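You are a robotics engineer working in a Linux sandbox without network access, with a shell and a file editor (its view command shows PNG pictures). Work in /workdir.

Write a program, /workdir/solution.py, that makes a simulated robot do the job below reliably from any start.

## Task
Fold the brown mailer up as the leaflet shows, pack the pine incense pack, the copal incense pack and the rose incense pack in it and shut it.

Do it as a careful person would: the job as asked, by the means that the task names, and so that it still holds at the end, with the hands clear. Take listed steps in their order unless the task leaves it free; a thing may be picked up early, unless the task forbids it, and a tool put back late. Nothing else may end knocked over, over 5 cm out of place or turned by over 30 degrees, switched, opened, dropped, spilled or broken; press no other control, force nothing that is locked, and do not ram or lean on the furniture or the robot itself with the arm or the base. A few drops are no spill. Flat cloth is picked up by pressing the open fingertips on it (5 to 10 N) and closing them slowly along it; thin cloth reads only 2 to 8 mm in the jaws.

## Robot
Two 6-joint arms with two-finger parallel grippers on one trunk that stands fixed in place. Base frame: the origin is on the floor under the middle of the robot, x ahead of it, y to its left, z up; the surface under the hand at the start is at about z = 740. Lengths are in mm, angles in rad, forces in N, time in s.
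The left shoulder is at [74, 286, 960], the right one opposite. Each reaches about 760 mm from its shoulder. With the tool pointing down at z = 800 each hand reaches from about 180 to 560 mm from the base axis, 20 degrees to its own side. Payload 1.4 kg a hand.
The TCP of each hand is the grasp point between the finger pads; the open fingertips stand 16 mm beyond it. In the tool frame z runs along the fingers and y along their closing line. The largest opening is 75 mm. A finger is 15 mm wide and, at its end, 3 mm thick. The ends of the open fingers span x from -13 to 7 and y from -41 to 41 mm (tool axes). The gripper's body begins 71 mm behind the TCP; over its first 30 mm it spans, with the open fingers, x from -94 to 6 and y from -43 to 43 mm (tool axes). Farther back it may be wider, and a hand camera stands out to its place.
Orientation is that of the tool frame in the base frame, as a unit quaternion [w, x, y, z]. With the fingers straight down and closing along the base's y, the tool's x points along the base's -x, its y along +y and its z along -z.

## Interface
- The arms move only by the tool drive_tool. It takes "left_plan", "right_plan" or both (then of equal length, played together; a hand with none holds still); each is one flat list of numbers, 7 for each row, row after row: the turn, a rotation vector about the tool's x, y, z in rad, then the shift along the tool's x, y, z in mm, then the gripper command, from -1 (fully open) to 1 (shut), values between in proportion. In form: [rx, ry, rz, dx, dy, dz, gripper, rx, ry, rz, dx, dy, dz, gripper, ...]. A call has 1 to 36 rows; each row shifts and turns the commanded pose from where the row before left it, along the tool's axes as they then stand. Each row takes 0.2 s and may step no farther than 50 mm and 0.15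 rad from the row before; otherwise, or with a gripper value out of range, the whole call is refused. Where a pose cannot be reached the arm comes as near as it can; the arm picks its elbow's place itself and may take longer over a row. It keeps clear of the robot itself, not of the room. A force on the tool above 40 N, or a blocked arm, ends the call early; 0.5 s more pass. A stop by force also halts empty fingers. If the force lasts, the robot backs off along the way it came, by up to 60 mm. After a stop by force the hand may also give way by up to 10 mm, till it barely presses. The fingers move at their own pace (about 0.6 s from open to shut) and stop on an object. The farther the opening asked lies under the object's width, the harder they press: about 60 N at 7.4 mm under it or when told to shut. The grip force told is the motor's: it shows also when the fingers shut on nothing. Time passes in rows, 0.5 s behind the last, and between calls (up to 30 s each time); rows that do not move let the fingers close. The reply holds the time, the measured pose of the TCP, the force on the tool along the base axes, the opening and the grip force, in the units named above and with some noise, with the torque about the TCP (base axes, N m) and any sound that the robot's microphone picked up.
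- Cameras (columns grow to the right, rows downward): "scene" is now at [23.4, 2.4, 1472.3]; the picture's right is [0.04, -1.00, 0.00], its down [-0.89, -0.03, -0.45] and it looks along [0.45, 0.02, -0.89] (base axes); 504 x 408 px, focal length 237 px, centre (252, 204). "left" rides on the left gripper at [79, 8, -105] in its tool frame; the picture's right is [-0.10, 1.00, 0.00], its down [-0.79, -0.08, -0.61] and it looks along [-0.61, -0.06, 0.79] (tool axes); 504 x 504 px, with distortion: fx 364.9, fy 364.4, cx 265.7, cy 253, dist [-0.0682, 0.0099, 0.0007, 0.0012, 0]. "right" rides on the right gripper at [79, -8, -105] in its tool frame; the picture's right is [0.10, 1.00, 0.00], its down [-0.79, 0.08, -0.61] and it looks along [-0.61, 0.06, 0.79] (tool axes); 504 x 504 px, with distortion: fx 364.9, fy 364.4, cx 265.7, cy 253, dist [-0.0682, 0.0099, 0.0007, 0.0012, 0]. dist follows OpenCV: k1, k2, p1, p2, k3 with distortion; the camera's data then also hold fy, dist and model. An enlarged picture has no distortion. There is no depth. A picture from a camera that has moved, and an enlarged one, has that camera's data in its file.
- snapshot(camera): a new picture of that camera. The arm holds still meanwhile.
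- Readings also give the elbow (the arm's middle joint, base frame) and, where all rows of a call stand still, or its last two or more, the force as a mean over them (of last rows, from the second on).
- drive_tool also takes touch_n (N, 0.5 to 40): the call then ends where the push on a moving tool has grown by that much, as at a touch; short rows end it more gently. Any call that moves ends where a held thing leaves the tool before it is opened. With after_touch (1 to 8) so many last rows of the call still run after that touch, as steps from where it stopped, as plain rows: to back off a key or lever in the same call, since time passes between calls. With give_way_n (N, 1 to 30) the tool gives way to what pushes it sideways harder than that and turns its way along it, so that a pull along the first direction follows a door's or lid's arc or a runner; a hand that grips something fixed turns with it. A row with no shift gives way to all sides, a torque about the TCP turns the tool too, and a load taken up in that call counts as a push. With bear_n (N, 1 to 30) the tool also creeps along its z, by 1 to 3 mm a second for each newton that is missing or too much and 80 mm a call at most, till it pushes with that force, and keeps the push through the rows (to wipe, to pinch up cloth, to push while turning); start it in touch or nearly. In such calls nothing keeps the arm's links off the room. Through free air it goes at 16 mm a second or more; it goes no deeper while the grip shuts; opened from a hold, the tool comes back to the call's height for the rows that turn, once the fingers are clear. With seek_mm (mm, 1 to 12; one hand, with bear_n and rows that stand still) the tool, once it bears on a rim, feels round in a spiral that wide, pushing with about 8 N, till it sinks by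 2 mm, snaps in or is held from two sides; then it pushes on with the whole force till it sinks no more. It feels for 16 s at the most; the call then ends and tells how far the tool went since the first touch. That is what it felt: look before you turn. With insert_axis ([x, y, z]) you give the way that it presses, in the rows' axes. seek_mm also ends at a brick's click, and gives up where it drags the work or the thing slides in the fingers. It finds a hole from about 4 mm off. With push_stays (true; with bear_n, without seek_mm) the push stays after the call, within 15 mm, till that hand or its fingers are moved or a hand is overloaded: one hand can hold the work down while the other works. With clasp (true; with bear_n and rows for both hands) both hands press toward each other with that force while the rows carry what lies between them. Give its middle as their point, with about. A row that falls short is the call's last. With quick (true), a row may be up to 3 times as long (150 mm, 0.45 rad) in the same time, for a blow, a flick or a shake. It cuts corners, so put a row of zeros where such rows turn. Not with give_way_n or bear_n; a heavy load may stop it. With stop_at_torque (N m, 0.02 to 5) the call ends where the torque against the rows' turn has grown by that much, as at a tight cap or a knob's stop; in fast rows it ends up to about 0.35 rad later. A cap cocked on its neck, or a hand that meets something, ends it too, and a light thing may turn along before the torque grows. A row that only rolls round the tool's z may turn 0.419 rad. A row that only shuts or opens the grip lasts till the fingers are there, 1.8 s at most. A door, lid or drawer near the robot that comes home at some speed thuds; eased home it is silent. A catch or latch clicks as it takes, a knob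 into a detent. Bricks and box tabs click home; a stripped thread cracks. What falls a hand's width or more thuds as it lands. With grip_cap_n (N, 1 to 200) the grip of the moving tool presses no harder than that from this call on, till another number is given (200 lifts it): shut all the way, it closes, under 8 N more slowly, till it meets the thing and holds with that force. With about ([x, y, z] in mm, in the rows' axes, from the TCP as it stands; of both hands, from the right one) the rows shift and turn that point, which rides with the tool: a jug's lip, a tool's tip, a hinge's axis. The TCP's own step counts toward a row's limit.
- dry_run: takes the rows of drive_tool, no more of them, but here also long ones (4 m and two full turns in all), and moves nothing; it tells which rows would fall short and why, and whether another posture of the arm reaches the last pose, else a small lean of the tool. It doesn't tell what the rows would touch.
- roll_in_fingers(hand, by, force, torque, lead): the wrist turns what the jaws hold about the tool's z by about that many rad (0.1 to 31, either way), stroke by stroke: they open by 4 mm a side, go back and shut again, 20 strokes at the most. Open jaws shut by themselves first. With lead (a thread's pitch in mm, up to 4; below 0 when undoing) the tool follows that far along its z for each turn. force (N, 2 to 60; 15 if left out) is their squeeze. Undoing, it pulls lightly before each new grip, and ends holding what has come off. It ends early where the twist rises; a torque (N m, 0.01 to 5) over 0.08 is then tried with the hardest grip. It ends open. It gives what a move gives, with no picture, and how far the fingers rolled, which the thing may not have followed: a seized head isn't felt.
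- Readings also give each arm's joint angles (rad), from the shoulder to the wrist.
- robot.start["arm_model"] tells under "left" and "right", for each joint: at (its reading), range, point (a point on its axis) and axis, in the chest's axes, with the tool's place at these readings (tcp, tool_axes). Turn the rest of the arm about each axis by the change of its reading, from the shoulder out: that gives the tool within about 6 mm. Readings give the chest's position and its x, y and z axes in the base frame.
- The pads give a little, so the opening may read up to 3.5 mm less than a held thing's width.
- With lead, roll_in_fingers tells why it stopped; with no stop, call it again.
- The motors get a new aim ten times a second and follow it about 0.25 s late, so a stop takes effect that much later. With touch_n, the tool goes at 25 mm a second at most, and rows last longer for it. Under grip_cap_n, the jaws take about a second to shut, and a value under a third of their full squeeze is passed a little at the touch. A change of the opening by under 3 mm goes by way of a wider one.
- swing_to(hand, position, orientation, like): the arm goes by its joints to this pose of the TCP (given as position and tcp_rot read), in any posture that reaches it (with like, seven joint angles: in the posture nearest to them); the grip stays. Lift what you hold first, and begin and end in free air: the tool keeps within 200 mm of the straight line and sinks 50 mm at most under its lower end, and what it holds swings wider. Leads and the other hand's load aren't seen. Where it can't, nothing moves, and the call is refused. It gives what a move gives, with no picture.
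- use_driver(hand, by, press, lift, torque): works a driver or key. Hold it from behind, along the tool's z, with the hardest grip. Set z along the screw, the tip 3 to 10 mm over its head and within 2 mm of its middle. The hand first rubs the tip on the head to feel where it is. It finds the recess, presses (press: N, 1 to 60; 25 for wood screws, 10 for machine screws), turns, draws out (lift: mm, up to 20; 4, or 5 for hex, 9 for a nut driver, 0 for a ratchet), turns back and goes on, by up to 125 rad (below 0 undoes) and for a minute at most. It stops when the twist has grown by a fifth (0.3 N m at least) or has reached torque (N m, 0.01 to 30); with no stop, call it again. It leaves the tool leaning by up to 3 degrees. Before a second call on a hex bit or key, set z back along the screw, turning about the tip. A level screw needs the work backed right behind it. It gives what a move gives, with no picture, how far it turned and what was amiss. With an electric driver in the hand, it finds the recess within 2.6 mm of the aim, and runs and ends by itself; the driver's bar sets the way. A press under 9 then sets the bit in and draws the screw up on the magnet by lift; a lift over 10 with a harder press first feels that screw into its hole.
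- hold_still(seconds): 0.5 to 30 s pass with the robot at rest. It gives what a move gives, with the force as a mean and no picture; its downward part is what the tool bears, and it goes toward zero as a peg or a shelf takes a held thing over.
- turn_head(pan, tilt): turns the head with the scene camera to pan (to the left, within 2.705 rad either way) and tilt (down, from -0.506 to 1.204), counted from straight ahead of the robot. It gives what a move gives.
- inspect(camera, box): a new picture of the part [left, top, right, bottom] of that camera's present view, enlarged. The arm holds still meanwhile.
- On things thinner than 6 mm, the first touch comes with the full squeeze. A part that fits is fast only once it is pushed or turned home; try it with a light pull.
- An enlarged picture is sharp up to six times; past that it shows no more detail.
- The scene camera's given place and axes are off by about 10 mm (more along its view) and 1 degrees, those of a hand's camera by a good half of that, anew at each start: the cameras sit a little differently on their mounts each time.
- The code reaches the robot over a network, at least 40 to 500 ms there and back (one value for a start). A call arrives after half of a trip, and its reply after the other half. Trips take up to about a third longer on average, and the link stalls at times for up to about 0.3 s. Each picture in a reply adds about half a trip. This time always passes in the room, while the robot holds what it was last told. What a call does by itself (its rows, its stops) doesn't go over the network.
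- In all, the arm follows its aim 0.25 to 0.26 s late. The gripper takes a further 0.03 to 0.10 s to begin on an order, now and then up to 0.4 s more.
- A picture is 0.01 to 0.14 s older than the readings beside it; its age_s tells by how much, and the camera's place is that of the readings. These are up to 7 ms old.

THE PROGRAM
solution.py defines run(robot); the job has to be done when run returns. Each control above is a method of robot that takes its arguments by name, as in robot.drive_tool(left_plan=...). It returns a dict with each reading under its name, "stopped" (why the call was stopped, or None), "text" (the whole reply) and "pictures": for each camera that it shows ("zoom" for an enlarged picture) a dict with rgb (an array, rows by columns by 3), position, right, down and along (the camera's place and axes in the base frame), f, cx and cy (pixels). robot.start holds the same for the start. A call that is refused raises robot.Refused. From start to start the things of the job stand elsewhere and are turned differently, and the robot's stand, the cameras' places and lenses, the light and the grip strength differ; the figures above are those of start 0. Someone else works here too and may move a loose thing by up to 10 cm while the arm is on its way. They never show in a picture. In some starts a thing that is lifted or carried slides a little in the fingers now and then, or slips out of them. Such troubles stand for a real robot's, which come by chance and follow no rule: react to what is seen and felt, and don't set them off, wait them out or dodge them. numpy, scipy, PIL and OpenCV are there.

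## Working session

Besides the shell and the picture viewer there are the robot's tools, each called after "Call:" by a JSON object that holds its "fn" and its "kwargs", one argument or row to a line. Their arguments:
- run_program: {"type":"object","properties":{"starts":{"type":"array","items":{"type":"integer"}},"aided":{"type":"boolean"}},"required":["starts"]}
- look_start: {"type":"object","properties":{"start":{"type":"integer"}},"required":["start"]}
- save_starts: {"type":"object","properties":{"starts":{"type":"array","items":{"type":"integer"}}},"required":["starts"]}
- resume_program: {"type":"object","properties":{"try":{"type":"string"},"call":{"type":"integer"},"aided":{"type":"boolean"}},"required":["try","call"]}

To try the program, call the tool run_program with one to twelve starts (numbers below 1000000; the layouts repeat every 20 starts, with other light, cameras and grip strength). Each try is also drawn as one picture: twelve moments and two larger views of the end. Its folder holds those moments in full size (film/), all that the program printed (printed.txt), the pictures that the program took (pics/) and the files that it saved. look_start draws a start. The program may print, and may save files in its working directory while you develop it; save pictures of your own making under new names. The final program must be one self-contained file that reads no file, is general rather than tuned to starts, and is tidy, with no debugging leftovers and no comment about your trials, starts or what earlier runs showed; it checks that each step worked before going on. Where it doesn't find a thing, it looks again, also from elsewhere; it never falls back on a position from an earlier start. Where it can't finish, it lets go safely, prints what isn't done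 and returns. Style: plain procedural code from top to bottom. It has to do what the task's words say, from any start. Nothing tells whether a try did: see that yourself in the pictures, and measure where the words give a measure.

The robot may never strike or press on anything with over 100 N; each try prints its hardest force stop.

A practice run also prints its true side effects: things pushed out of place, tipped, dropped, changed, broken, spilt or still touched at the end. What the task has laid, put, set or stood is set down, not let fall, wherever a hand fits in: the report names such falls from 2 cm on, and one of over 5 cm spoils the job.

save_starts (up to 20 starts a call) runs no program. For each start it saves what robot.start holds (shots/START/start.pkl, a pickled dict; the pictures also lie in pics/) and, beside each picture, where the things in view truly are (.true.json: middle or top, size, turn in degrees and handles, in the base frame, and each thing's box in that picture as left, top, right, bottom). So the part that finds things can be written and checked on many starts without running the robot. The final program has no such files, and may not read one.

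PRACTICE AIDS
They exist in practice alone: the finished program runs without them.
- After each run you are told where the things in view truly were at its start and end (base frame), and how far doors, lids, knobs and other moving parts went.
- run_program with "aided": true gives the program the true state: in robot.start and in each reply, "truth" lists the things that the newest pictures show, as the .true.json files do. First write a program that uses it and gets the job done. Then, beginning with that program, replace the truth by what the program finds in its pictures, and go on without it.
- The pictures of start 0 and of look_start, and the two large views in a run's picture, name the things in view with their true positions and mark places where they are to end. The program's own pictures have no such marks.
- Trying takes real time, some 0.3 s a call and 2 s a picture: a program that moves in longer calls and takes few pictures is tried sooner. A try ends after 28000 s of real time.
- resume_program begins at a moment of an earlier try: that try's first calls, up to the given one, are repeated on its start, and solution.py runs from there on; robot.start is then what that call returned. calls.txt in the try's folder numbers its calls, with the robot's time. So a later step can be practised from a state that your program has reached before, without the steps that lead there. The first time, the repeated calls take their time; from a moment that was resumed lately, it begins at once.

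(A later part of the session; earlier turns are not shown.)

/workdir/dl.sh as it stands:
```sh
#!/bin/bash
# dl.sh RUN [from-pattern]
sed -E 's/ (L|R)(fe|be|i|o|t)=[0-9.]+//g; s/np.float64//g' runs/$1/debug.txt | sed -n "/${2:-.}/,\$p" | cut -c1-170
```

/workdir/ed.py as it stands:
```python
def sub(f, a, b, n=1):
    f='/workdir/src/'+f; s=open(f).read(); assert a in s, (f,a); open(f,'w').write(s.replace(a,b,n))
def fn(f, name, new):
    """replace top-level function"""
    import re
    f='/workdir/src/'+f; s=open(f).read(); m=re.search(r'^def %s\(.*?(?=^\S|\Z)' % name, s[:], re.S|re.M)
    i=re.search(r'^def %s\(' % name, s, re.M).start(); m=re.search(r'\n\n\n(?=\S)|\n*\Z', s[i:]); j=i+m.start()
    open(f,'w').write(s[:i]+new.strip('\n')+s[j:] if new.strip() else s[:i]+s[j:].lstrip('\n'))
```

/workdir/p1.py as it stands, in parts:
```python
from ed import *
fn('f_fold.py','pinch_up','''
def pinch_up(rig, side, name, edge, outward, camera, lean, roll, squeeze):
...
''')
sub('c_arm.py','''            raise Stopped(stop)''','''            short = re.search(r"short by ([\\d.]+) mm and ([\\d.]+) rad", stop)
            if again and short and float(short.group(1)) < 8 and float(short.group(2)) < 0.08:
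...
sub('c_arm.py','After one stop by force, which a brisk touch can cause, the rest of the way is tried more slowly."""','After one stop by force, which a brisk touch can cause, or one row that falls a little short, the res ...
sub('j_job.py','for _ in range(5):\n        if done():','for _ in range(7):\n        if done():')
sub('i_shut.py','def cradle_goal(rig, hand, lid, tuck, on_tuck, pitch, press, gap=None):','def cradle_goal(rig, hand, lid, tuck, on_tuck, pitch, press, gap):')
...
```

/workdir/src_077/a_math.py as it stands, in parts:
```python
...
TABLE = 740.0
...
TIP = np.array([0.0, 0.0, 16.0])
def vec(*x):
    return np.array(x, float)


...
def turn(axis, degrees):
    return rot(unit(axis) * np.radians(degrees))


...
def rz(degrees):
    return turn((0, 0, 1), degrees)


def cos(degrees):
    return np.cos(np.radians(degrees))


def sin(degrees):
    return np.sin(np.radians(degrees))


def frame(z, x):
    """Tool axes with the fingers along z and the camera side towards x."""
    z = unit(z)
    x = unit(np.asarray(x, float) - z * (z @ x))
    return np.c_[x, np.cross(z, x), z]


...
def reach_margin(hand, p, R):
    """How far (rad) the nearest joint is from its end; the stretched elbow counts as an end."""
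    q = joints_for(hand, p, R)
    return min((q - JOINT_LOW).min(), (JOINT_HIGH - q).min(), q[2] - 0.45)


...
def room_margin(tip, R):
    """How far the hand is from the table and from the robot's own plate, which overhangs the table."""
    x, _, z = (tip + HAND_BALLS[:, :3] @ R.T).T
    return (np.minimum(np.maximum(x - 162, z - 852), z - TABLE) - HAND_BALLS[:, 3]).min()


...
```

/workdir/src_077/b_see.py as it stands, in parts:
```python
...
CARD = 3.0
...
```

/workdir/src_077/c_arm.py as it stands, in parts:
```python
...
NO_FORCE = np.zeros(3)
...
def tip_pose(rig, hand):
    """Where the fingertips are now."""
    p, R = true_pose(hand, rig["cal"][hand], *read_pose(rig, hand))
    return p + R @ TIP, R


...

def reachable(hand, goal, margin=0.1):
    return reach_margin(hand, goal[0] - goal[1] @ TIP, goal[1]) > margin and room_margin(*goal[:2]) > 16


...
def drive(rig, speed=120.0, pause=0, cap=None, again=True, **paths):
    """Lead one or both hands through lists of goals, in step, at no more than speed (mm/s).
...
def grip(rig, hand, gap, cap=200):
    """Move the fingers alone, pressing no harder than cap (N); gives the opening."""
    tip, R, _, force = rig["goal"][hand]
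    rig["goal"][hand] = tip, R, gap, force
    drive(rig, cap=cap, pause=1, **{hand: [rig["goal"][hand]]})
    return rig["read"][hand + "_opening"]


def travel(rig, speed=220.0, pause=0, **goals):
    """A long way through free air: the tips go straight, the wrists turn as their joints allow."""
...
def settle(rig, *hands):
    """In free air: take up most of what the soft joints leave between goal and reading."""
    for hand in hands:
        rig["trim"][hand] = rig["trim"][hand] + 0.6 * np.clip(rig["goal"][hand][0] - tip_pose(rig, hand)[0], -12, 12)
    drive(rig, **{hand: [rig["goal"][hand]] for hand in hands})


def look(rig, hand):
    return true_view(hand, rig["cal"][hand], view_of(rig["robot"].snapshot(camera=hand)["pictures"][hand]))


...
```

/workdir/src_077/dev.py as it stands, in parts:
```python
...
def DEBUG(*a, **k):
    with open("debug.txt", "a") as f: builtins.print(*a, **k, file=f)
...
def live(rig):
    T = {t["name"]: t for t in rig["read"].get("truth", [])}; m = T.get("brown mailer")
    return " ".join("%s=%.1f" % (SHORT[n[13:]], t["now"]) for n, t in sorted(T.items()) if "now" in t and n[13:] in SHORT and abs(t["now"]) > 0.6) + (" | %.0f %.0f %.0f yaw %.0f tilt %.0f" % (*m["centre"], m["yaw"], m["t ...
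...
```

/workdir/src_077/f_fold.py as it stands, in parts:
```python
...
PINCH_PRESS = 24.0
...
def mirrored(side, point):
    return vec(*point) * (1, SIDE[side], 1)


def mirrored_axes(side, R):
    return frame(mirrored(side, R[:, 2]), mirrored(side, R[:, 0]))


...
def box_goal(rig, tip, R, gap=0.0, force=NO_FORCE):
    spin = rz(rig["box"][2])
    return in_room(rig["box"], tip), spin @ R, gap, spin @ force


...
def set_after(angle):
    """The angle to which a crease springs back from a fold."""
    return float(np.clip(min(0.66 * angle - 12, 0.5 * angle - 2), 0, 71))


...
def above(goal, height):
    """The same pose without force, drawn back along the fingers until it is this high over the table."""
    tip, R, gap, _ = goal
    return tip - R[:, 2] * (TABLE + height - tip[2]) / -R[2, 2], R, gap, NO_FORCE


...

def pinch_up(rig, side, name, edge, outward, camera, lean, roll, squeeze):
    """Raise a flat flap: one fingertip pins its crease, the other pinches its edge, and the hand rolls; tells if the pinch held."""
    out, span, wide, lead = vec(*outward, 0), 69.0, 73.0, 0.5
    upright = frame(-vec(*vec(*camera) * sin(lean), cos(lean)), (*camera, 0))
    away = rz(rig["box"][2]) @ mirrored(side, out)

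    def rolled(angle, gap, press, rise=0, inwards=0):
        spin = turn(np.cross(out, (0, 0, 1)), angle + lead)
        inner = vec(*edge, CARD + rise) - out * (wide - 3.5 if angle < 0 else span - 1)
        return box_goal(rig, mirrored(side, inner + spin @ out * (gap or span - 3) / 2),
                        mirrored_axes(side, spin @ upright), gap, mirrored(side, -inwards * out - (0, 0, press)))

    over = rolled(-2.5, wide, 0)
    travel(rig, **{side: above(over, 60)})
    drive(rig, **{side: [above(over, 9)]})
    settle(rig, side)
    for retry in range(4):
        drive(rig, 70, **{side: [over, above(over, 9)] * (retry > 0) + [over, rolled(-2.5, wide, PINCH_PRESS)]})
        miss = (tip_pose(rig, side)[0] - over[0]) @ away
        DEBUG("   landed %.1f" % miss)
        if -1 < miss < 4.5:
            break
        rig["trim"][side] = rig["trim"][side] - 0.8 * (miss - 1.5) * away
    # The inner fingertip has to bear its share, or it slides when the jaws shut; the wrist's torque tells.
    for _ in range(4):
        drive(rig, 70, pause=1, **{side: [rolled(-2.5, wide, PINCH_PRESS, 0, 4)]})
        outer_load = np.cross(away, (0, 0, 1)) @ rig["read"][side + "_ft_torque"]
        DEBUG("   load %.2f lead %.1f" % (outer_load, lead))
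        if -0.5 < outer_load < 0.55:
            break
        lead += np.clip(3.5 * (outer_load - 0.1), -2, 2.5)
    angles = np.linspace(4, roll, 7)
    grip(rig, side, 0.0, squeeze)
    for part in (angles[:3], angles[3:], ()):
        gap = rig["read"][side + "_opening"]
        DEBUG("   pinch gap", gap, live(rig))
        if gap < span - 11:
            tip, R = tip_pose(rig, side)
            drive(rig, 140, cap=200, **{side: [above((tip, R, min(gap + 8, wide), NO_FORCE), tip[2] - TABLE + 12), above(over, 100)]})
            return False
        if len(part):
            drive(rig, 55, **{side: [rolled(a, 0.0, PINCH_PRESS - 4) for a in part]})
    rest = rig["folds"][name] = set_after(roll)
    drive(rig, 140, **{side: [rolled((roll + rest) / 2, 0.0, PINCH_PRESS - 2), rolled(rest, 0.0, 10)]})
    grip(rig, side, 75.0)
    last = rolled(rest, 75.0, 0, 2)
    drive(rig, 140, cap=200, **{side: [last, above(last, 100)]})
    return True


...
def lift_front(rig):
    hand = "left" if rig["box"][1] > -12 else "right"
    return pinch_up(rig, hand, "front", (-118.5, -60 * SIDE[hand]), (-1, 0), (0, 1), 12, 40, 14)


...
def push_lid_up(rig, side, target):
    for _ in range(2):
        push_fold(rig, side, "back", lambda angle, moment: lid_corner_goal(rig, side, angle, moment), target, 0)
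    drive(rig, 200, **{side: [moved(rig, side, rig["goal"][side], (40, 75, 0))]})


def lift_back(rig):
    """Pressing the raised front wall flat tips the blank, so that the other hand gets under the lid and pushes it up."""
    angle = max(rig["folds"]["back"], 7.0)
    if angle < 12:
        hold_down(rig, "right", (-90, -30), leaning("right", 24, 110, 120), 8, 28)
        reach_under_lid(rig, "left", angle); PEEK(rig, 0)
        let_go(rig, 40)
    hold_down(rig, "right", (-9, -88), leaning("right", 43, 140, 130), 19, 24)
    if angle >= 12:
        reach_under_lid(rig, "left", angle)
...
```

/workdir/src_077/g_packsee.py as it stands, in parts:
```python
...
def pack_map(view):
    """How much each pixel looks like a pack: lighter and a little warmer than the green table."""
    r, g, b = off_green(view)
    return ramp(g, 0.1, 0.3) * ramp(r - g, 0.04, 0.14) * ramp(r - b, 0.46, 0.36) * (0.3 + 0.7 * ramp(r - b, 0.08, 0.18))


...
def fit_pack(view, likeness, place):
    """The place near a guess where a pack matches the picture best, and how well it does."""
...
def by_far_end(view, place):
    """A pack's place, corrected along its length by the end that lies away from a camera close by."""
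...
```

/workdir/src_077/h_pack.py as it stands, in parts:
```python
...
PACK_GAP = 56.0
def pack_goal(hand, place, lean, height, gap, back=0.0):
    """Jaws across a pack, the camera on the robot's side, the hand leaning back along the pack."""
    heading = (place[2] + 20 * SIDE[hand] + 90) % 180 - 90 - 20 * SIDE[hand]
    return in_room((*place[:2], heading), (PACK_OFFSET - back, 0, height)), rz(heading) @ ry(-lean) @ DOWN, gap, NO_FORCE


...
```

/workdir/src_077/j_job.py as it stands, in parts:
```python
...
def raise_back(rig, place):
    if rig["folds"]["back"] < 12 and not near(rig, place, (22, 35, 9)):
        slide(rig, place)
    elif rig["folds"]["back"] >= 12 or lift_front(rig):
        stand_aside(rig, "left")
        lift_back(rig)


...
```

```bash
cd /workdir && python3 - <<'E'
from ed import *
fn('f_fold.py','pinch_up','''def pinch_up(rig, side, name, edge, outward, camera, lean, roll, squeeze):
    """Raise a flat flap: one fingertip pins its crease, the other pinches its edge, and the hand rolls; tells if the pinch held."""
    out, span, wide, lead = vec(*outward, 0), 69.0, 73.0, 0.5
    upright = frame(-vec(*vec(*camera) * sin(lean), cos(lean)), (*camera, 0))
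    away = rz(rig["box"][2]) @ mirrored(side, out)

    def rolled(angle, gap, press, rise=0, inwards=0):
        spin = turn(np.cross(out, (0, 0, 1)), angle + lead)
        inner = vec(*edge, CARD + rise) - out * (wide - 3.5 if angle < 0 else span - 1)
        return box_goal(rig, mirrored(side, inner + spin @ out * (gap or span - 3) / 2),
                        mirrored_axes(side, spin @ upright), gap, mirrored(side, -inwards * out - (0, 0, press)))

    over = rolled(-2.5, wide, 0)
    travel(rig, **{side: above(over, 60)})
    drive(rig, **{side: [above(over, 9)]})
    settle(rig, side)
    wanted = 0.0
    for retry in range(5):
        over = rolled(-2.5, wide, 0)
        drive(rig, 70, **{side: [over, above(over, 11)] * (retry > 0) + [over, rolled(-2.5, wide, PINCH_PRESS)]})
        # The inner fingertip has to bear its share, or it slides when the jaws shut; the wrist's torque tells.
        for _ in range(4):
            drive(rig, 70, pause=1, **{side: [rolled(-2.5, wide, PINCH_PRESS, 0, 4)]})
            tip, R = tip_pose(rig, side)
            slope = np.degrees(R[2, 1] * np.sign(R[:, 1] @ away))
            outer_load = np.cross(away, (0, 0, 1)) @ rig["read"][side + "_ft_torque"]
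            DEBUG("   load %.2f lead %.1f slope %.1f miss %.1f" % (outer_load, lead, slope, (tip - over[0]) @ away))
            if -0.55 < outer_load < 0.4:
                break
            lead += np.clip(1.5 * (outer_load + 0.1) + max(-2 - slope, 0), -2, 3)
        # The jaws slope by the card's thickness if the outer fingertip stands on the table.
        miss, on_card = (tip - over[0]) @ away, slope > -1
        if abs(miss - wanted) < 3 and not on_card:
            break
        if on_card:
            wanted = max(wanted, miss + 3.5)
        rig["trim"][side] = rig["trim"][side] - 0.8 * (miss - wanted) * away
    while roll > 34 and not reachable(side, rolled(roll, 0.0, 0), clear=0):
        roll -= 2
    angles = np.linspace(6, roll, 7)
    grip(rig, side, 0.0, squeeze)
    for speed, part in ((12, (-0.1, 2)), (55, angles[:3]), (55, angles[3:]), (0, ())):
        gap = rig["read"][side + "_opening"]
        DEBUG("   pinch gap", gap, live(rig))
        if gap < span - 11:
            tip, R = tip_pose(rig, side)
            drive(rig, 140, cap=200, **{side: [above((tip, R, min(gap + 8, wide), NO_FORCE), tip[2] - TABLE + 12), above(over, 100)]})
            return False
        if speed:
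            drive(rig, speed, **{side: [rolled(a, 0.0, PINCH_PRESS - 4 * (a > 3), 0, 3 * (a < 3)) for a in part]})
    rest = rig["folds"][name] = set_after(roll)
    drive(rig, 140, **{side: [rolled((roll + rest) / 2, 0.0, PINCH_PRESS - 2), rolled(rest, 0.0, 10)]})
    grip(rig, side, 75.0)
    last = rolled(rest, 75.0, 0, 2)
    drive(rig, 140, cap=200, **{side: [last, above(last, 100)]})
    return True
''')
sub('c_arm.py','''def reachable(hand, goal, margin=0.1):
    return reach_margin(hand, goal[0] - goal[1] @ TIP, goal[1]) > margin and room_margin(*goal[:2]) > 16''','''def reachable(hand, goal, margin=0.1, clear=16):
    return reach_margin(hand, goal[0] - goal[1] @ TIP, goal[1]) > margin and room_margin(*goal[:2]) > clear''')
sub('f_fold.py','hand = "left" if rig["box"][1] > -12 else "right"','hand = "left" if rig["box"][1] > -32 else "right"')
sub('j_job.py','elif rig["folds"]["back"] >= 12 or lift_front(rig):','elif rig["folds"]["back"] >= 12 or rig["folds"]["front"] > 12 or lift_front(rig):')
E
./dl.sh 077_start154 "pack 0" | head -70; cat src/h_pack.py
```

```text
== pack 0 667s call 343
   packs [ 523.3 -273.9   -1. ] 0.66 [ 332.7 -271.7    0. ] 0.59 [255.7 405.3  30. ] 0.55 [638.4 -52.3  87.3] 0.33 [ 618.1 -568.5  -28.5] 0.38 [632.8 205.5 -86.9] 0.36
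   locate [-0.  -0.1 -0. ] {'back': 90, 'lid': 0} missed 0.000
   true  | 383 -1 741 yaw -93 tilt 0 | mine [388.1  -1.3  -3.2]
   pack [255.7 405.3  30. ] -8 [-23.6 -14.9   0.5] 0.67
== pack 0 677s call 348
   packs [ 522.8 -273.8   -1. ] 0.66 [ 332.4 -271.7    0. ] 0.59 [255.7 405.3  30. ] 0.55 [638.4 -52.3  87.3] 0.33 [ 617.7 -568.   -28.7] 0.38
   locate [ 0.  0. -0.] {'back': 90, 'lid': 0} missed 0.000
   true  | 383 -1 741 yaw -93 tilt 0 | mine [388.1  -1.3  -3.2]
   pack [255.7 405.3  30. ] -8 [-22.7 -14.3   0.5] 0.68
== pack 0 686s call 353
   packs [ 523.1 -273.9   -1. ] 0.66 [ 332.7 -271.7    0. ] 0.59 [255.7 405.3  30. ] 0.55 [638.4 -52.3  87.1] 0.33 [ 617.5 -567.8  -28.4] 0.38
   locate [ 0.   0.1 -0. ] {'back': 90, 'lid': 0} missed 0.000
   true  | 383 -1 741 yaw -93 tilt 0 | mine [388.1  -1.2  -3.2]
   pack [255.7 405.3  30. ] -8 [-22.5 -14.2   0.5] 0.68
== pack 0 696s call 358
   packs [ 523.2 -273.9   -1. ] 0.66 [ 332.7 -271.7    0. ] 0.59 [255.7 405.3  30. ] 0.55 [638.1 -52.3  87.1] 0.33 [ 617.7 -568.1  -28.2] 0.38
   locate [ 0. -0. -0.] {'back': 90, 'lid': 0} missed 0.000
   true  | 383 -1 741 yaw -93 tilt 0 | mine [388.1  -1.2  -3.2]
   pack [255.7 405.3  30. ] -8 [-22.8 -14.1   0.8] 0.67
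== pack 0 705s call 363
   packs [ 523.2 -273.9   -1. ] 0.66 [ 332.4 -271.7    0. ] 0.59 [255.7 405.3  30. ] 0.55 [638.4 -52.3  87.1] 0.33 [ 618.1 -568.7  -28.4] 0.38 [632.8 205.5 -86.9] 0.36
   locate [-0.1  0.  -0. ] {'back': 90, 'lid': 0} missed 0.000
   true  | 383 -1 741 yaw -93 tilt 0 | mine [388.   -1.2  -3.3]
   pack [255.7 405.3  30. ] -8 [-22.9 -14.5   0.5] 0.68
== pack 0 714s call 368
   packs [ 523.  -273.9   -1. ] 0.66 [ 332.4 -271.7    0. ] 0.59 [255.7 405.3  30. ] 0.55 [638.4 -52.3  87.1] 0.33 [ 617.8 -567.8  -28.4] 0.38
   locate [ 0.1  0.1 -0. ] {'back': 90, 'lid': 0} missed 0.000
   true  | 383 -1 741 yaw -93 tilt 0 | mine [388.1  -1.1  -3.3]
   pack [255.7 405.3  30. ] -8 [-23.7 -14.6   0.5] 0.67
== pack 0 724s call 373
   packs [ 522.9 -273.8   -1. ] 0.66 [ 332.7 -271.7    0. ] 0.59 [256.2 405.6  30. ] 0.55 [638.4 -52.3  87.3] 0.33 [ 617.5 -567.8  -28.4] 0.38
   locate [-0.1  0.   0. ] {'back': 90, 'lid': 0} missed 0.000
   true  | 383 -1 741 yaw -93 tilt 0 | mine [388.   -1.1  -3.2]
   pack [256.2 405.6  30. ] -8 [-23.5 -14.3   0.6] 0.68
== pack 0 733s call 378
   packs [ 523.2 -273.9   -1. ] 0.66 [ 332.4 -271.7    0. ] 0.59 [256.2 405.6  30. ] 0.55 [638.1 -52.3  87.3] 0.33 [ 617.1 -567.7  -28.5] 0.37
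   locate [ 0.1 -0.1  0. ] {'back': 90, 'lid': 0} missed 0.000
   true  | 383 -1 741 yaw -93 tilt 0 | mine [388.1  -1.2  -3.2]
   pack [256.2 405.6  30. ] -8 [-23.3 -14.7   0.5] 0.69
== pack 0 742s call 383
   packs [ 523.3 -273.9   -1. ] 0.66 [ 332.7 -272.    -0.3] 0.59 [256.2 405.6  30. ] 0.55 [638.4 -52.3  87.3] 0.33 [ 617.5 -567.8  -28.4] 0.37 [632.6 205.3 -86.9] 0.36
   locate [ 0.1 -0.1 -0. ] {'back': 90, 'lid': 0} missed 0.000
   true  | 383 -1 741 yaw -93 tilt 0 | mine [388.1  -1.3  -3.2]
   pack [256.2 405.6  30. ] -8 [-23.5 -14.8   0.5] 0.68
FAILED a pack could not be put in ([('pack 0', 742.2)], ['pack_all:2043'])


# ---------------------------------------------------------------- moving packs

PACK_GRIP = 14.0
PACK_OFFSET = 10.0
PACK_GAP = 56.0


def pack_goal(hand, place, lean, height, gap, back=0.0):
    """Jaws across a pack, the camera on the robot's side, the hand leaning back along the pack."""
    heading = (place[2] + 20 * SIDE[hand] + 90) % 180 - 90 - 20 * SIDE[hand]
    return in_room((*place[:2], heading), (PACK_OFFSET - back, 0, height)), rz(heading) @ ry(-lean) @ DOWN, gap, NO_FORCE


def lean_for(hand, *places):
    """The least lean with which a hand reaches packs at all these places; None if there is none."""
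    for lean in sorted(range(-24, 52, 4), key=abs):
        if all(reachable(hand, pack_goal(hand, place, lean, height, 0.0)) for place in places for height in (4, 95)):
            return lean


def holds_pack(rig, hand):
    return abs(rig["read"][hand + "_opening"] - PACK[1]) < 6


def pick_pack(rig, hand, place, lean):
    """Pick a pack up if the hand's camera finds it where it was seen."""
    travel(rig, pause=1, **{hand: pack_goal(hand, place, lean, 90, PACK_GAP, 40)})
    view = look(rig, hand)
    seen, match = fit_pack(view, pack_map(view), place)
    seen = by_far_end(view, seen)
    DEBUG("   pack", place, lean, seen - place, "%.2f" % match)
    if match < 0.4 or abs(seen - place).max() > 22:
        return False
    drive(rig, 160, **{hand: [pack_goal(hand, seen, lean, 30, PACK_GAP)]})
    settle(rig, hand)
    drive(rig, 100, **{hand: [pack_goal(hand, seen, lean, 4, PACK_GAP)]})
    grip(rig, hand, 0.0, PACK_GRIP)
    gap = 0.0 if holds_pack(rig, hand) else PACK_GAP
    drive(rig, 140, pause=1, **{hand: [pack_goal(hand, seen, lean, height, gap) for height in (4, 70)]})
    return holds_pack(rig, hand)


def lay_pack(rig, hand, place, lean):
    drive(rig, 180, **{hand: [pack_goal(hand, place, lean, 60, 0.0), pack_goal(hand, place, lean, 26, 0.0)]})
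    settle(rig, hand)
    drive(rig, 80, **{hand: [pack_goal(hand, place, lean, 4, 0.0)]})
    grip(rig, hand, 50.0)
    drive(rig, 180, **{hand: [pack_goal(hand, place, lean, 90, 50.0)]})
    rig["packs"].append(place)


def move_pack(rig, hand, place, target):
    lean = lean_for(hand, place, target)
    if lean is not None and pick_pack(rig, hand, place, lean):
        lay_pack(rig, hand, target, lean)
        return True


def patch(place, *outline):
    """The cells of the table's plan inside an outline that is given in a place's axes."""
    corners = (in_room(place, np.c_[np.array(outline), np.zeros(len(outline))]) - PLAN[0, 0])[:, :2] / PLAN_STEP
    return cv2.fillPoly(np.zeros(PLAN.shape[:2], np.uint8), [np.round(corners).astype(np.int32)], 1) > 0


def oblong(place, length, width):
    return patch(place, *[(x * length / 2, y * width / 2) for x, y in ((1, 1), (1, -1), (-1, -1), (-1, 1))])


def grown(cells, by):
    return cv2.distanceTransform((~cells).astype(np.uint8), cv2.DIST_L2, 3) * PLAN_STEP <= by


def blank_patch(box, up_to=300):
    half = HALF_OUTLINE[HALF_OUTLINE[:, 0] < up_to]
    return patch(box, *half, *half[::-1] * (1, -1))


def strange_things(rig, view, packs):
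    """Where something else than bare table, the mailer or a pack is seen."""
    r, g, b = off_green(view)
    bare = plan_of(view, ((abs(r - g) < 0.11) & (abs(r - b) < 0.16) & (g < 0.55)) | (shadow_of(view, rig["box"], rig["folds"]) > 0), 0, 0) > 0.5
    for place in packs:
        bare |= oblong(place, PACK[0] + 16, PACK[1] + 16)
    strange = grown(~grown(bare, 9), 9)
    hidden = PLAN[0, :, 0] < 216
    strange[:, hidden] = strange[:, [hidden.sum()]]
    return strange


def working_room(start, y, slack):
    """The part of the table that the blank sweeps if it is folded at this y; with the low hands' part, less some slack."""
    aslant, straight = vec(ASLANT[0], y, ASLANT[1]), vec(STRAIGHT, y, 0)
    legs = ((start, aslant, 300), (aslant, aslant * (1, 1, 0), 120), (aslant * (1, 1, 0), straight, 120))
    swept = np.any([blank_patch(a + (b - a) * share, up_to) for a, b, up_to in legs for share in np.linspace(0, 1, 9)], 0)
    hands = oblong(straight - (20, 0, 0), 70, 580) | oblong((415, y + 270, 0), 120, 150) | grown(oblong(TURNED, 8, 8), 140)
    hands |= oblong(PACKING + (60, 0, 0), 190, 400)
    return swept, swept | ~grown(~hands, slack)


def free_spots(hand, place, taken, room):
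    """Where to lay a pack, for each of some headings: far from the working room, clear of what is taken, within easy reach."""
    clear = cv2.distanceTransform((~room).astype(np.uint8), cv2.DIST_L2, 3) * PLAN_STEP
    away = np.linalg.norm((PLAN - shoulder(hand))[..., :2], axis=-1)
    far = np.linalg.norm(PLAN[..., :2] - place[:2], axis=-1)
    middle, spots = PLAN[30, 30], []
    for heading in (0, -15, 15, -30, 30):
        body = oblong((*middle[:2], heading), PACK[0] + 4, PACK[1] + 4)[:61, :61].astype(np.uint8)
        jaws = body | oblong((*middle[:2], heading), 60, PACK_GAP + 14)[:61, :61]
        margin = cv2.erode(clear, body)
        cost = 0.8 * np.maximum(away - 495, 0) + 0.5 * np.maximum(290 - PLAN[..., 0], 0) + 0.03 * far + 0.2 * abs(heading) - np.minimum(margin, 70)
        cost[(margin < 8) | (cv2.dilate(taken.astype(np.uint8), jaws) > 0) | (PLAN[..., 0] < 230) | (away > 600)] = np.inf
        best = ((cost.flat[k], vec(*PLAN.reshape(-1, 3)[k, :2], heading)) for k in np.argsort(cost, None)[:12] if cost.flat[k] < np.inf)
        spots += islice((spot for spot in best if lean_for(hand, place, spot[1]) is not None), 1)
    return [spot for _, spot in sorted(spots, key=lambda spot: spot[0])]


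def hand_for(rig, place):
    return "left" if place[1] > rig["box"][1] else "right"


def pack_moves(rig, packs, taken, room, thrifty):
    """The moves that take the packs out of the working room, in their order; None if they find no place."""
    if not packs:
        return []
    place, hand = packs[0], hand_for(rig, packs[0])
    if thrifty and not (oblong(place, PACK[0] + 6, PACK[1] + 6) & room).any():
        return pack_moves(rig, packs[1:], taken | oblong(place, *PACK[:2] + 8), room, thrifty)
    for spot in free_spots(hand, place, np.any([taken] + [oblong(other, *PACK[:2] + 8) for other in packs[1:]], 0), room):
        later = pack_moves(rig, packs[1:], taken | oblong(spot, *PACK[:2] + 8), room, thrifty)
        if later is not None:
            return [(hand, place, spot)] + later


def plan_room(rig, view, packs, slack):
    """The handiest y at which the blank can be folded, and the moves of packs that this takes; None if there is none."""
    strange, plans = strange_things(rig, view, packs), []
    packs = sorted(packs, key=lambda place: (place[1] > rig["box"][1], -abs(place[1] - rig["box"][1])))
    for y in np.arange(-80, 71, 10.0):
        swept, room = working_room(rig["box"], y, slack)
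        trouble = 0.25 * abs(y - np.clip(rig["box"][1] + 20, -40, 20)) + (swept & strange & ~grown(blank_patch(rig["box"]), 12)).sum()
        for thrifty in (True, False):
            moves = pack_moves(rig, packs, strange, room, thrifty)
            if moves is not None:
                plans.append((trouble + sum(8 + 3 * max(abs(lean_for(hand, spot)) - 12, 0) for hand, _, spot in moves), y, moves))
    return min(plans, key=lambda plan: plan[0])[1:] if plans else None


def find_packs(rig, count):
    """The head's view of the table and the packs that lie outside the mailer; a second look is made with the arms elsewhere."""
    for wider in (0, 60):
        travel(rig, pause=1, **{hand: park_pose(hand, wider) for hand in SIDE})
        view = look_down(rig, vec(400, rig["box"][1], TABLE), 600)
        packs = [place for place in packs_in(view, rig["packs"]) if (abs(in_box(rig["box"], (*place[:2], 0))[:2]) > (85, 135)).any()][:count]
        if len(packs) == count:
            rig["packs"] = list(packs)
            break
    return view, packs


def slid_in_hand(rig, hand, lean):
    """How far a held pack has slid away from the camera, along its length."""
    tip, R, _, _ = pack_goal(hand, vec(0, 0, 0), lean, 4, 0.0)
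    place, axes = true_mount(hand, rig["cal"][hand])
    view = dict(look(rig, hand), p=tip + R @ (place - TIP), R=R @ axes)
    DEBUG("   in hand", by_far_end(view, vec(0, 0, 0)))
    return by_far_end(view, vec(0, 0, 0))[0]


def in_tray(rig, hand, lean, along, height, gap=0.0, press=0):
    """Jaws across the tray; the hand leans towards the front wall, so that its wrist keeps clear of the upright lid."""
    R = mirrored_axes(hand, ry(-19) @ rz(-90) @ ry(-lean) @ DOWN)
    return box_goal(rig, mirrored(hand, (5, along, height)), R, gap, vec(0, 0, -press))


def put_pack(rig, hand, place, lean, layer):
    """Take a held pack round the lid's wing and lay it on those in the tray; if the way is barred, back where it was."""
    level = np.clip(lean, -8, 16)
    low, high = CARD + PACK[2] * layer + (15, 11, 11)[layer], 108 + 80 * sin(abs(lean - level))
    u, v, _ = in_box(rig["box"], rig["goal"][hand][0])
    start = lifted(rig["goal"][hand], 100)
    clear = moved(rig, hand, start, (0, max(290 - abs(v), 0) * (u > -70), 0))
    beside = moved(rig, hand, above(in_tray(rig, hand, level, 0, low), high), (-40, 270, 0))
    try:
        drive(rig, 180, **{hand: [start, clear]})
        travel(rig, 180, 1, **{hand: beside})
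        if not holds_pack(rig, hand):
            return False
        inside = in_tray(rig, hand, level, slid_in_hand(rig, hand, lean) - PACK_OFFSET, low)
        drive(rig, 160, **{hand: [moved(rig, hand, above(inside, high), (-25, 0, 0)), above(inside, high)]})
        settle(rig, hand)
        if not holds_pack(rig, hand):
            drive(rig, 180, **{hand: [beside]})
            return False
        drive(rig, 90, **{hand: [inside]})
    except Stopped:
        drive(rig, 120, **{hand: [lifted(rig["goal"][hand], high), beside, clear]})
        lay_pack(rig, hand, place, lean)
        return False
    DEBUG("   put", tip_in_box(rig, hand), rig["read"][hand + "_opening"], live(rig))
    held = holds_pack(rig, hand)
    grip(rig, hand, 43.0)
    out = above(rig["goal"][hand], 104)
    drive(rig, 140, **{hand: [out, moved(rig, hand, out, (-40, 0, 0)), moved(rig, hand, out, (-50, 200, 20))]})
    return held


def packs_in_tray(rig):
    """Count the packs in the tray by the height at which a fingertip meets them."""
    over = above(in_tray(rig, "left", 0, 0, 56), 104)
    beside = moved(rig, "left", over, (-40, 220, 0))
    travel(rig, left=beside)
    drive(rig, 180, left=[moved(rig, "left", over, (-25, 0, 0)), over])
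    for count in (3, 2, 1, 0):
        drive(rig, 50, left=[in_tray(rig, "left", 0, 0, max(PACK[2] * count - 6, 4))])
        if tip_in_box(rig, "left")[2] > PACK[2] * count - 2 and rig["read"]["left_force"][2] > 4:
            break
    drive(rig, 140, left=[over, moved(rig, "left", over, (-40, 0, 0)), beside])
    return count
```

```bash
cd /workdir && python3 - <<'E'
from ed import *
sub('h_pack.py','''    travel(rig, pause=1, **{hand: pack_goal(hand, place, lean, 90, PACK_GAP, 40)})
    view = look(rig, hand)
    seen, match = fit_pack(view, pack_map(view), place)
    seen = by_far_end(view, seen)
    DEBUG("   pack", place, lean, seen - place, "%.2f" % match)
    if match < 0.4 or abs(seen - place).max() > 22:
        return False
''','''    for _ in range(2):
        travel(rig, pause=1, **{hand: pack_goal(hand, place, lean, 90, PACK_GAP, 40)})
        view = look(rig, hand)
        seen, match = fit_pack(view, pack_map(view), place)
        seen = by_far_end(view, seen)
        DEBUG("   pack", place, lean, seen - place, "%.2f" % match)
        if match < 0.4:
            return False
        if abs(seen - place).max() < 20:
            break
        place = seen
    else:
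        return False
''')
sub('h_pack.py','"""Pick a pack up if the hand\'s camera finds it where it was seen."""','"""Pick a pack up if the hand\'s camera finds it at or near the place where it was seen."""')
E
./dl.sh 077_start148 "== tops" | head -90
```

```text
== tops 698s call 379
   top [ -11.6 -109.6   70.2] B=89.8 F=79.3 Ltop=80.3 Rtop=83.4 TUCK=-0.9 | 378 -2 741 yaw -93 tilt 0
   top [-11.1 112.   70.1] B=89.7 F=79.3 Lw=0.9 Ltop=83.7 Rtop=82.3 | 378 -2 741 yaw -93 tilt 0
   locate [ 0.1  0.  -0. ] {'back': 91, 'lid': -1} missed 0.000
   true Lw=0.9 | 378 -2 741 yaw -93 tilt 0 | mine [378.   -2.4  -3.7]
== folding the right wing 721s call 389
      live F=81.1 LID=1.0 Rw=126.9 | 378 -2 741 yaw -93 tilt 0
   wing [-2.3  4.6  4.7] 7.5 F=81.4 LID=2.6 Rw=172.0 | 378 -2 741 yaw -93 tilt 0
   wing back [ 0.4 -2.3  4.5] 46.7 F=81.4 Rw=106.4 | 378 -3 741 yaw -94 tilt 0
      live B=87.6 F=81.4 Rw=93.4 | 378 -3 741 yaw -94 tilt 0
   locate [-0.4 -1.4 -0.3] {'right wing': 94, 'back': 89, 'lid': 0} missed 0.000
   true Lw=0.9 Rw=93.4 | 378 -3 741 yaw -94 tilt 0 | mine [377.5  -3.8  -4. ]
== folding the left wing 756s call 407
      live F=82.2 Lw=125.9 LID=0.8 | 377 -3 741 yaw -94 tilt 0
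   wing [-3.1 -2.8  4.4] 8.1 F=82.5 Lw=172.0 LID=3.7 | 377 -3 741 yaw -94 tilt 0
   wing back [-0.8  2.7  3.9] 46.4 F=82.5 Lw=108.7 | 376 -2 741 yaw -93 tilt 0
      live B=87.2 F=82.5 Lw=94.9 Rw=93.3 | 376 -2 741 yaw -93 tilt 0
   locate [-1.4  1.4  0.3] {'left wing': 96, 'back': 89, 'lid': -1} missed 0.000
   true Lw=94.9 Rw=93.3 | 376 -2 741 yaw -93 tilt 0 | mine [376.1  -2.4  -3.6]
== folding the tuck flap 790s call 425
   tuck [ 3.5  0.  -0.2] 2.3 B=79.7 F=82.3 Lw=94.9 LID=4.3 Rw=93.3 TUCK=19.6 | 376 -1 741 yaw -94 tilt 0
   tuck [ 2.3 -0.6 -0.5] 2.0 B=79.5 F=82.3 Lw=94.9 LID=3.7 TUCK=63.1 | 376 -1 741 yaw -94 tilt 0
   tuck [ 0.1 -0.3 -0.9] 2.3 B=79.2 F=82.2 Lw=94.9 LID=4.2 TUCK=103.5 | 378 -2 741 yaw -94 tilt 0
   upright [ 0.2 -0.7  0.4] 2.0 F=83.6 Lw=94.9 LID=9.3 Rw=93.3 TUCK=49.8 | 376 -1 742 yaw -93 tilt 1
      live B=87.7 F=82.6 Lw=94.9 LID=1.2 Rw=93.3 | 375 -1 741 yaw -93 tilt 0
   locate [-0.3  0.7  0.3] {'tuck': 80, 'back': 89, 'lid': -1} missed 0.000
   true Lw=94.9 Rw=93.3 | 375 -1 741 yaw -93 tilt 0 | mine [375.8  -1.7  -3.3]
== lowering the lid 833s call 447
   cradle (8, 66) [7.8 0.2 5.7] 66.1 B=87.6 F=82.5 Lw=94.9 LID=7.7 Rw=93.3 TUCK=65.6 | 375 -1 742 yaw -93 tilt 1
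   cradle (14, 82) [ 6.5 -0.2  8.1] 66.1 B=88.1 F=82.5 Lw=94.9 LID=12.2 Rw=93.3 TUCK=80.3 | 375 -1 743 yaw -93 tilt 1
   cradle (17, 98) [3.8 0.4 7.2] 66.1 B=90.4 F=82.4 Lw=94.9 LID=14.2 Rw=105.6 TUCK=93.8 | 375 -1 741 yaw -93 tilt 0
   cradle (20, 116) [2.3 0.3 7.7] 48.1 B=90.7 F=82.4 Lw=94.9 LID=15.2 Rw=106.0 TUCK=111.3 | 375 -1 741 yaw -93 tilt 0
   cradle (27, 119) [0.1 1.1 4.3] 48.7 B=90.8 F=82.3 Lw=94.9 LID=24.1 Rw=106.2 TUCK=114.4 | 376 -1 741 yaw -93 tilt 0
   cradle (36, 120) [ 3.9  1.6 -3.3] 45.8 B=91.0 F=82.3 Lw=90.0 LID=13.4 Rw=88.7 TUCK=138.6 | 357 0 741 yaw -93 tilt 0
   cradle (45, 120) [ -3.9   4.3 -12.3] 49.0 B=90.7 F=82.2 Lw=90.0 LID=14.5 Rw=88.7 TUCK=132.6 | 341 4 741 yaw -93 tilt 0
   cradle (53, 119) [ -5.8   3.8 -12.9] 56.8 B=90.8 F=82.1 Lw=90.0 LID=11.8 Rw=88.7 TUCK=98.8 | 332 4 741 yaw -93 tilt 0
   cradle (60, 116) [ -1.2   3.4 -10.2] 56.8 B=90.7 F=82.1 Lw=90.0 LID=12.6 Rw=88.7 TUCK=99.9 | 331 4 741 yaw -93 tilt 0
   lid 63 [-5.3  1.7 -9.5] B=87.3 F=82.0 Lw=90.0 LID=-0.7 Rw=88.7 TUCK=98.1 | 319 2 742 yaw -93 tilt 0
   lid 70 [-3.   0.6 -5.7] B=84.9 F=81.9 Lw=90.0 LID=7.3 Rw=88.7 TUCK=84.6 | 318 1 741 yaw -93 tilt 0
   lid 84 [ 2.7 -0.7  3.3] B=84.8 F=81.9 Lw=90.0 LID=8.2 Rw=88.7 TUCK=84.3 | 318 1 742 yaw -93 tilt 1
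   lid 90 [14.3 -1.8  3.6] B=84.4 F=81.9 Lw=90.0 LID=20.6 Rw=88.7 TUCK=84.3 | 319 1 750 yaw -93 tilt 11
      live B=84.3 F=81.8 Lw=90.0 LID=8.6 Rw=88.7 TUCK=74.9 | 317 1 741 yaw -93 tilt 0
   locate [-10.8  -0.1   0.7] {'back': 84, 'lid': 88} missed 0.101
   locate [-15.8   1.1   1.1] {'back': 79, 'lid': 87} missed 0.134
FAILED the mailer isn't seen in the shape that it should have ([('lowering the lid', 833.2)], ['shut_lid:2062', 'repeat:1907', 'review:1896', 'locate:885'])
```

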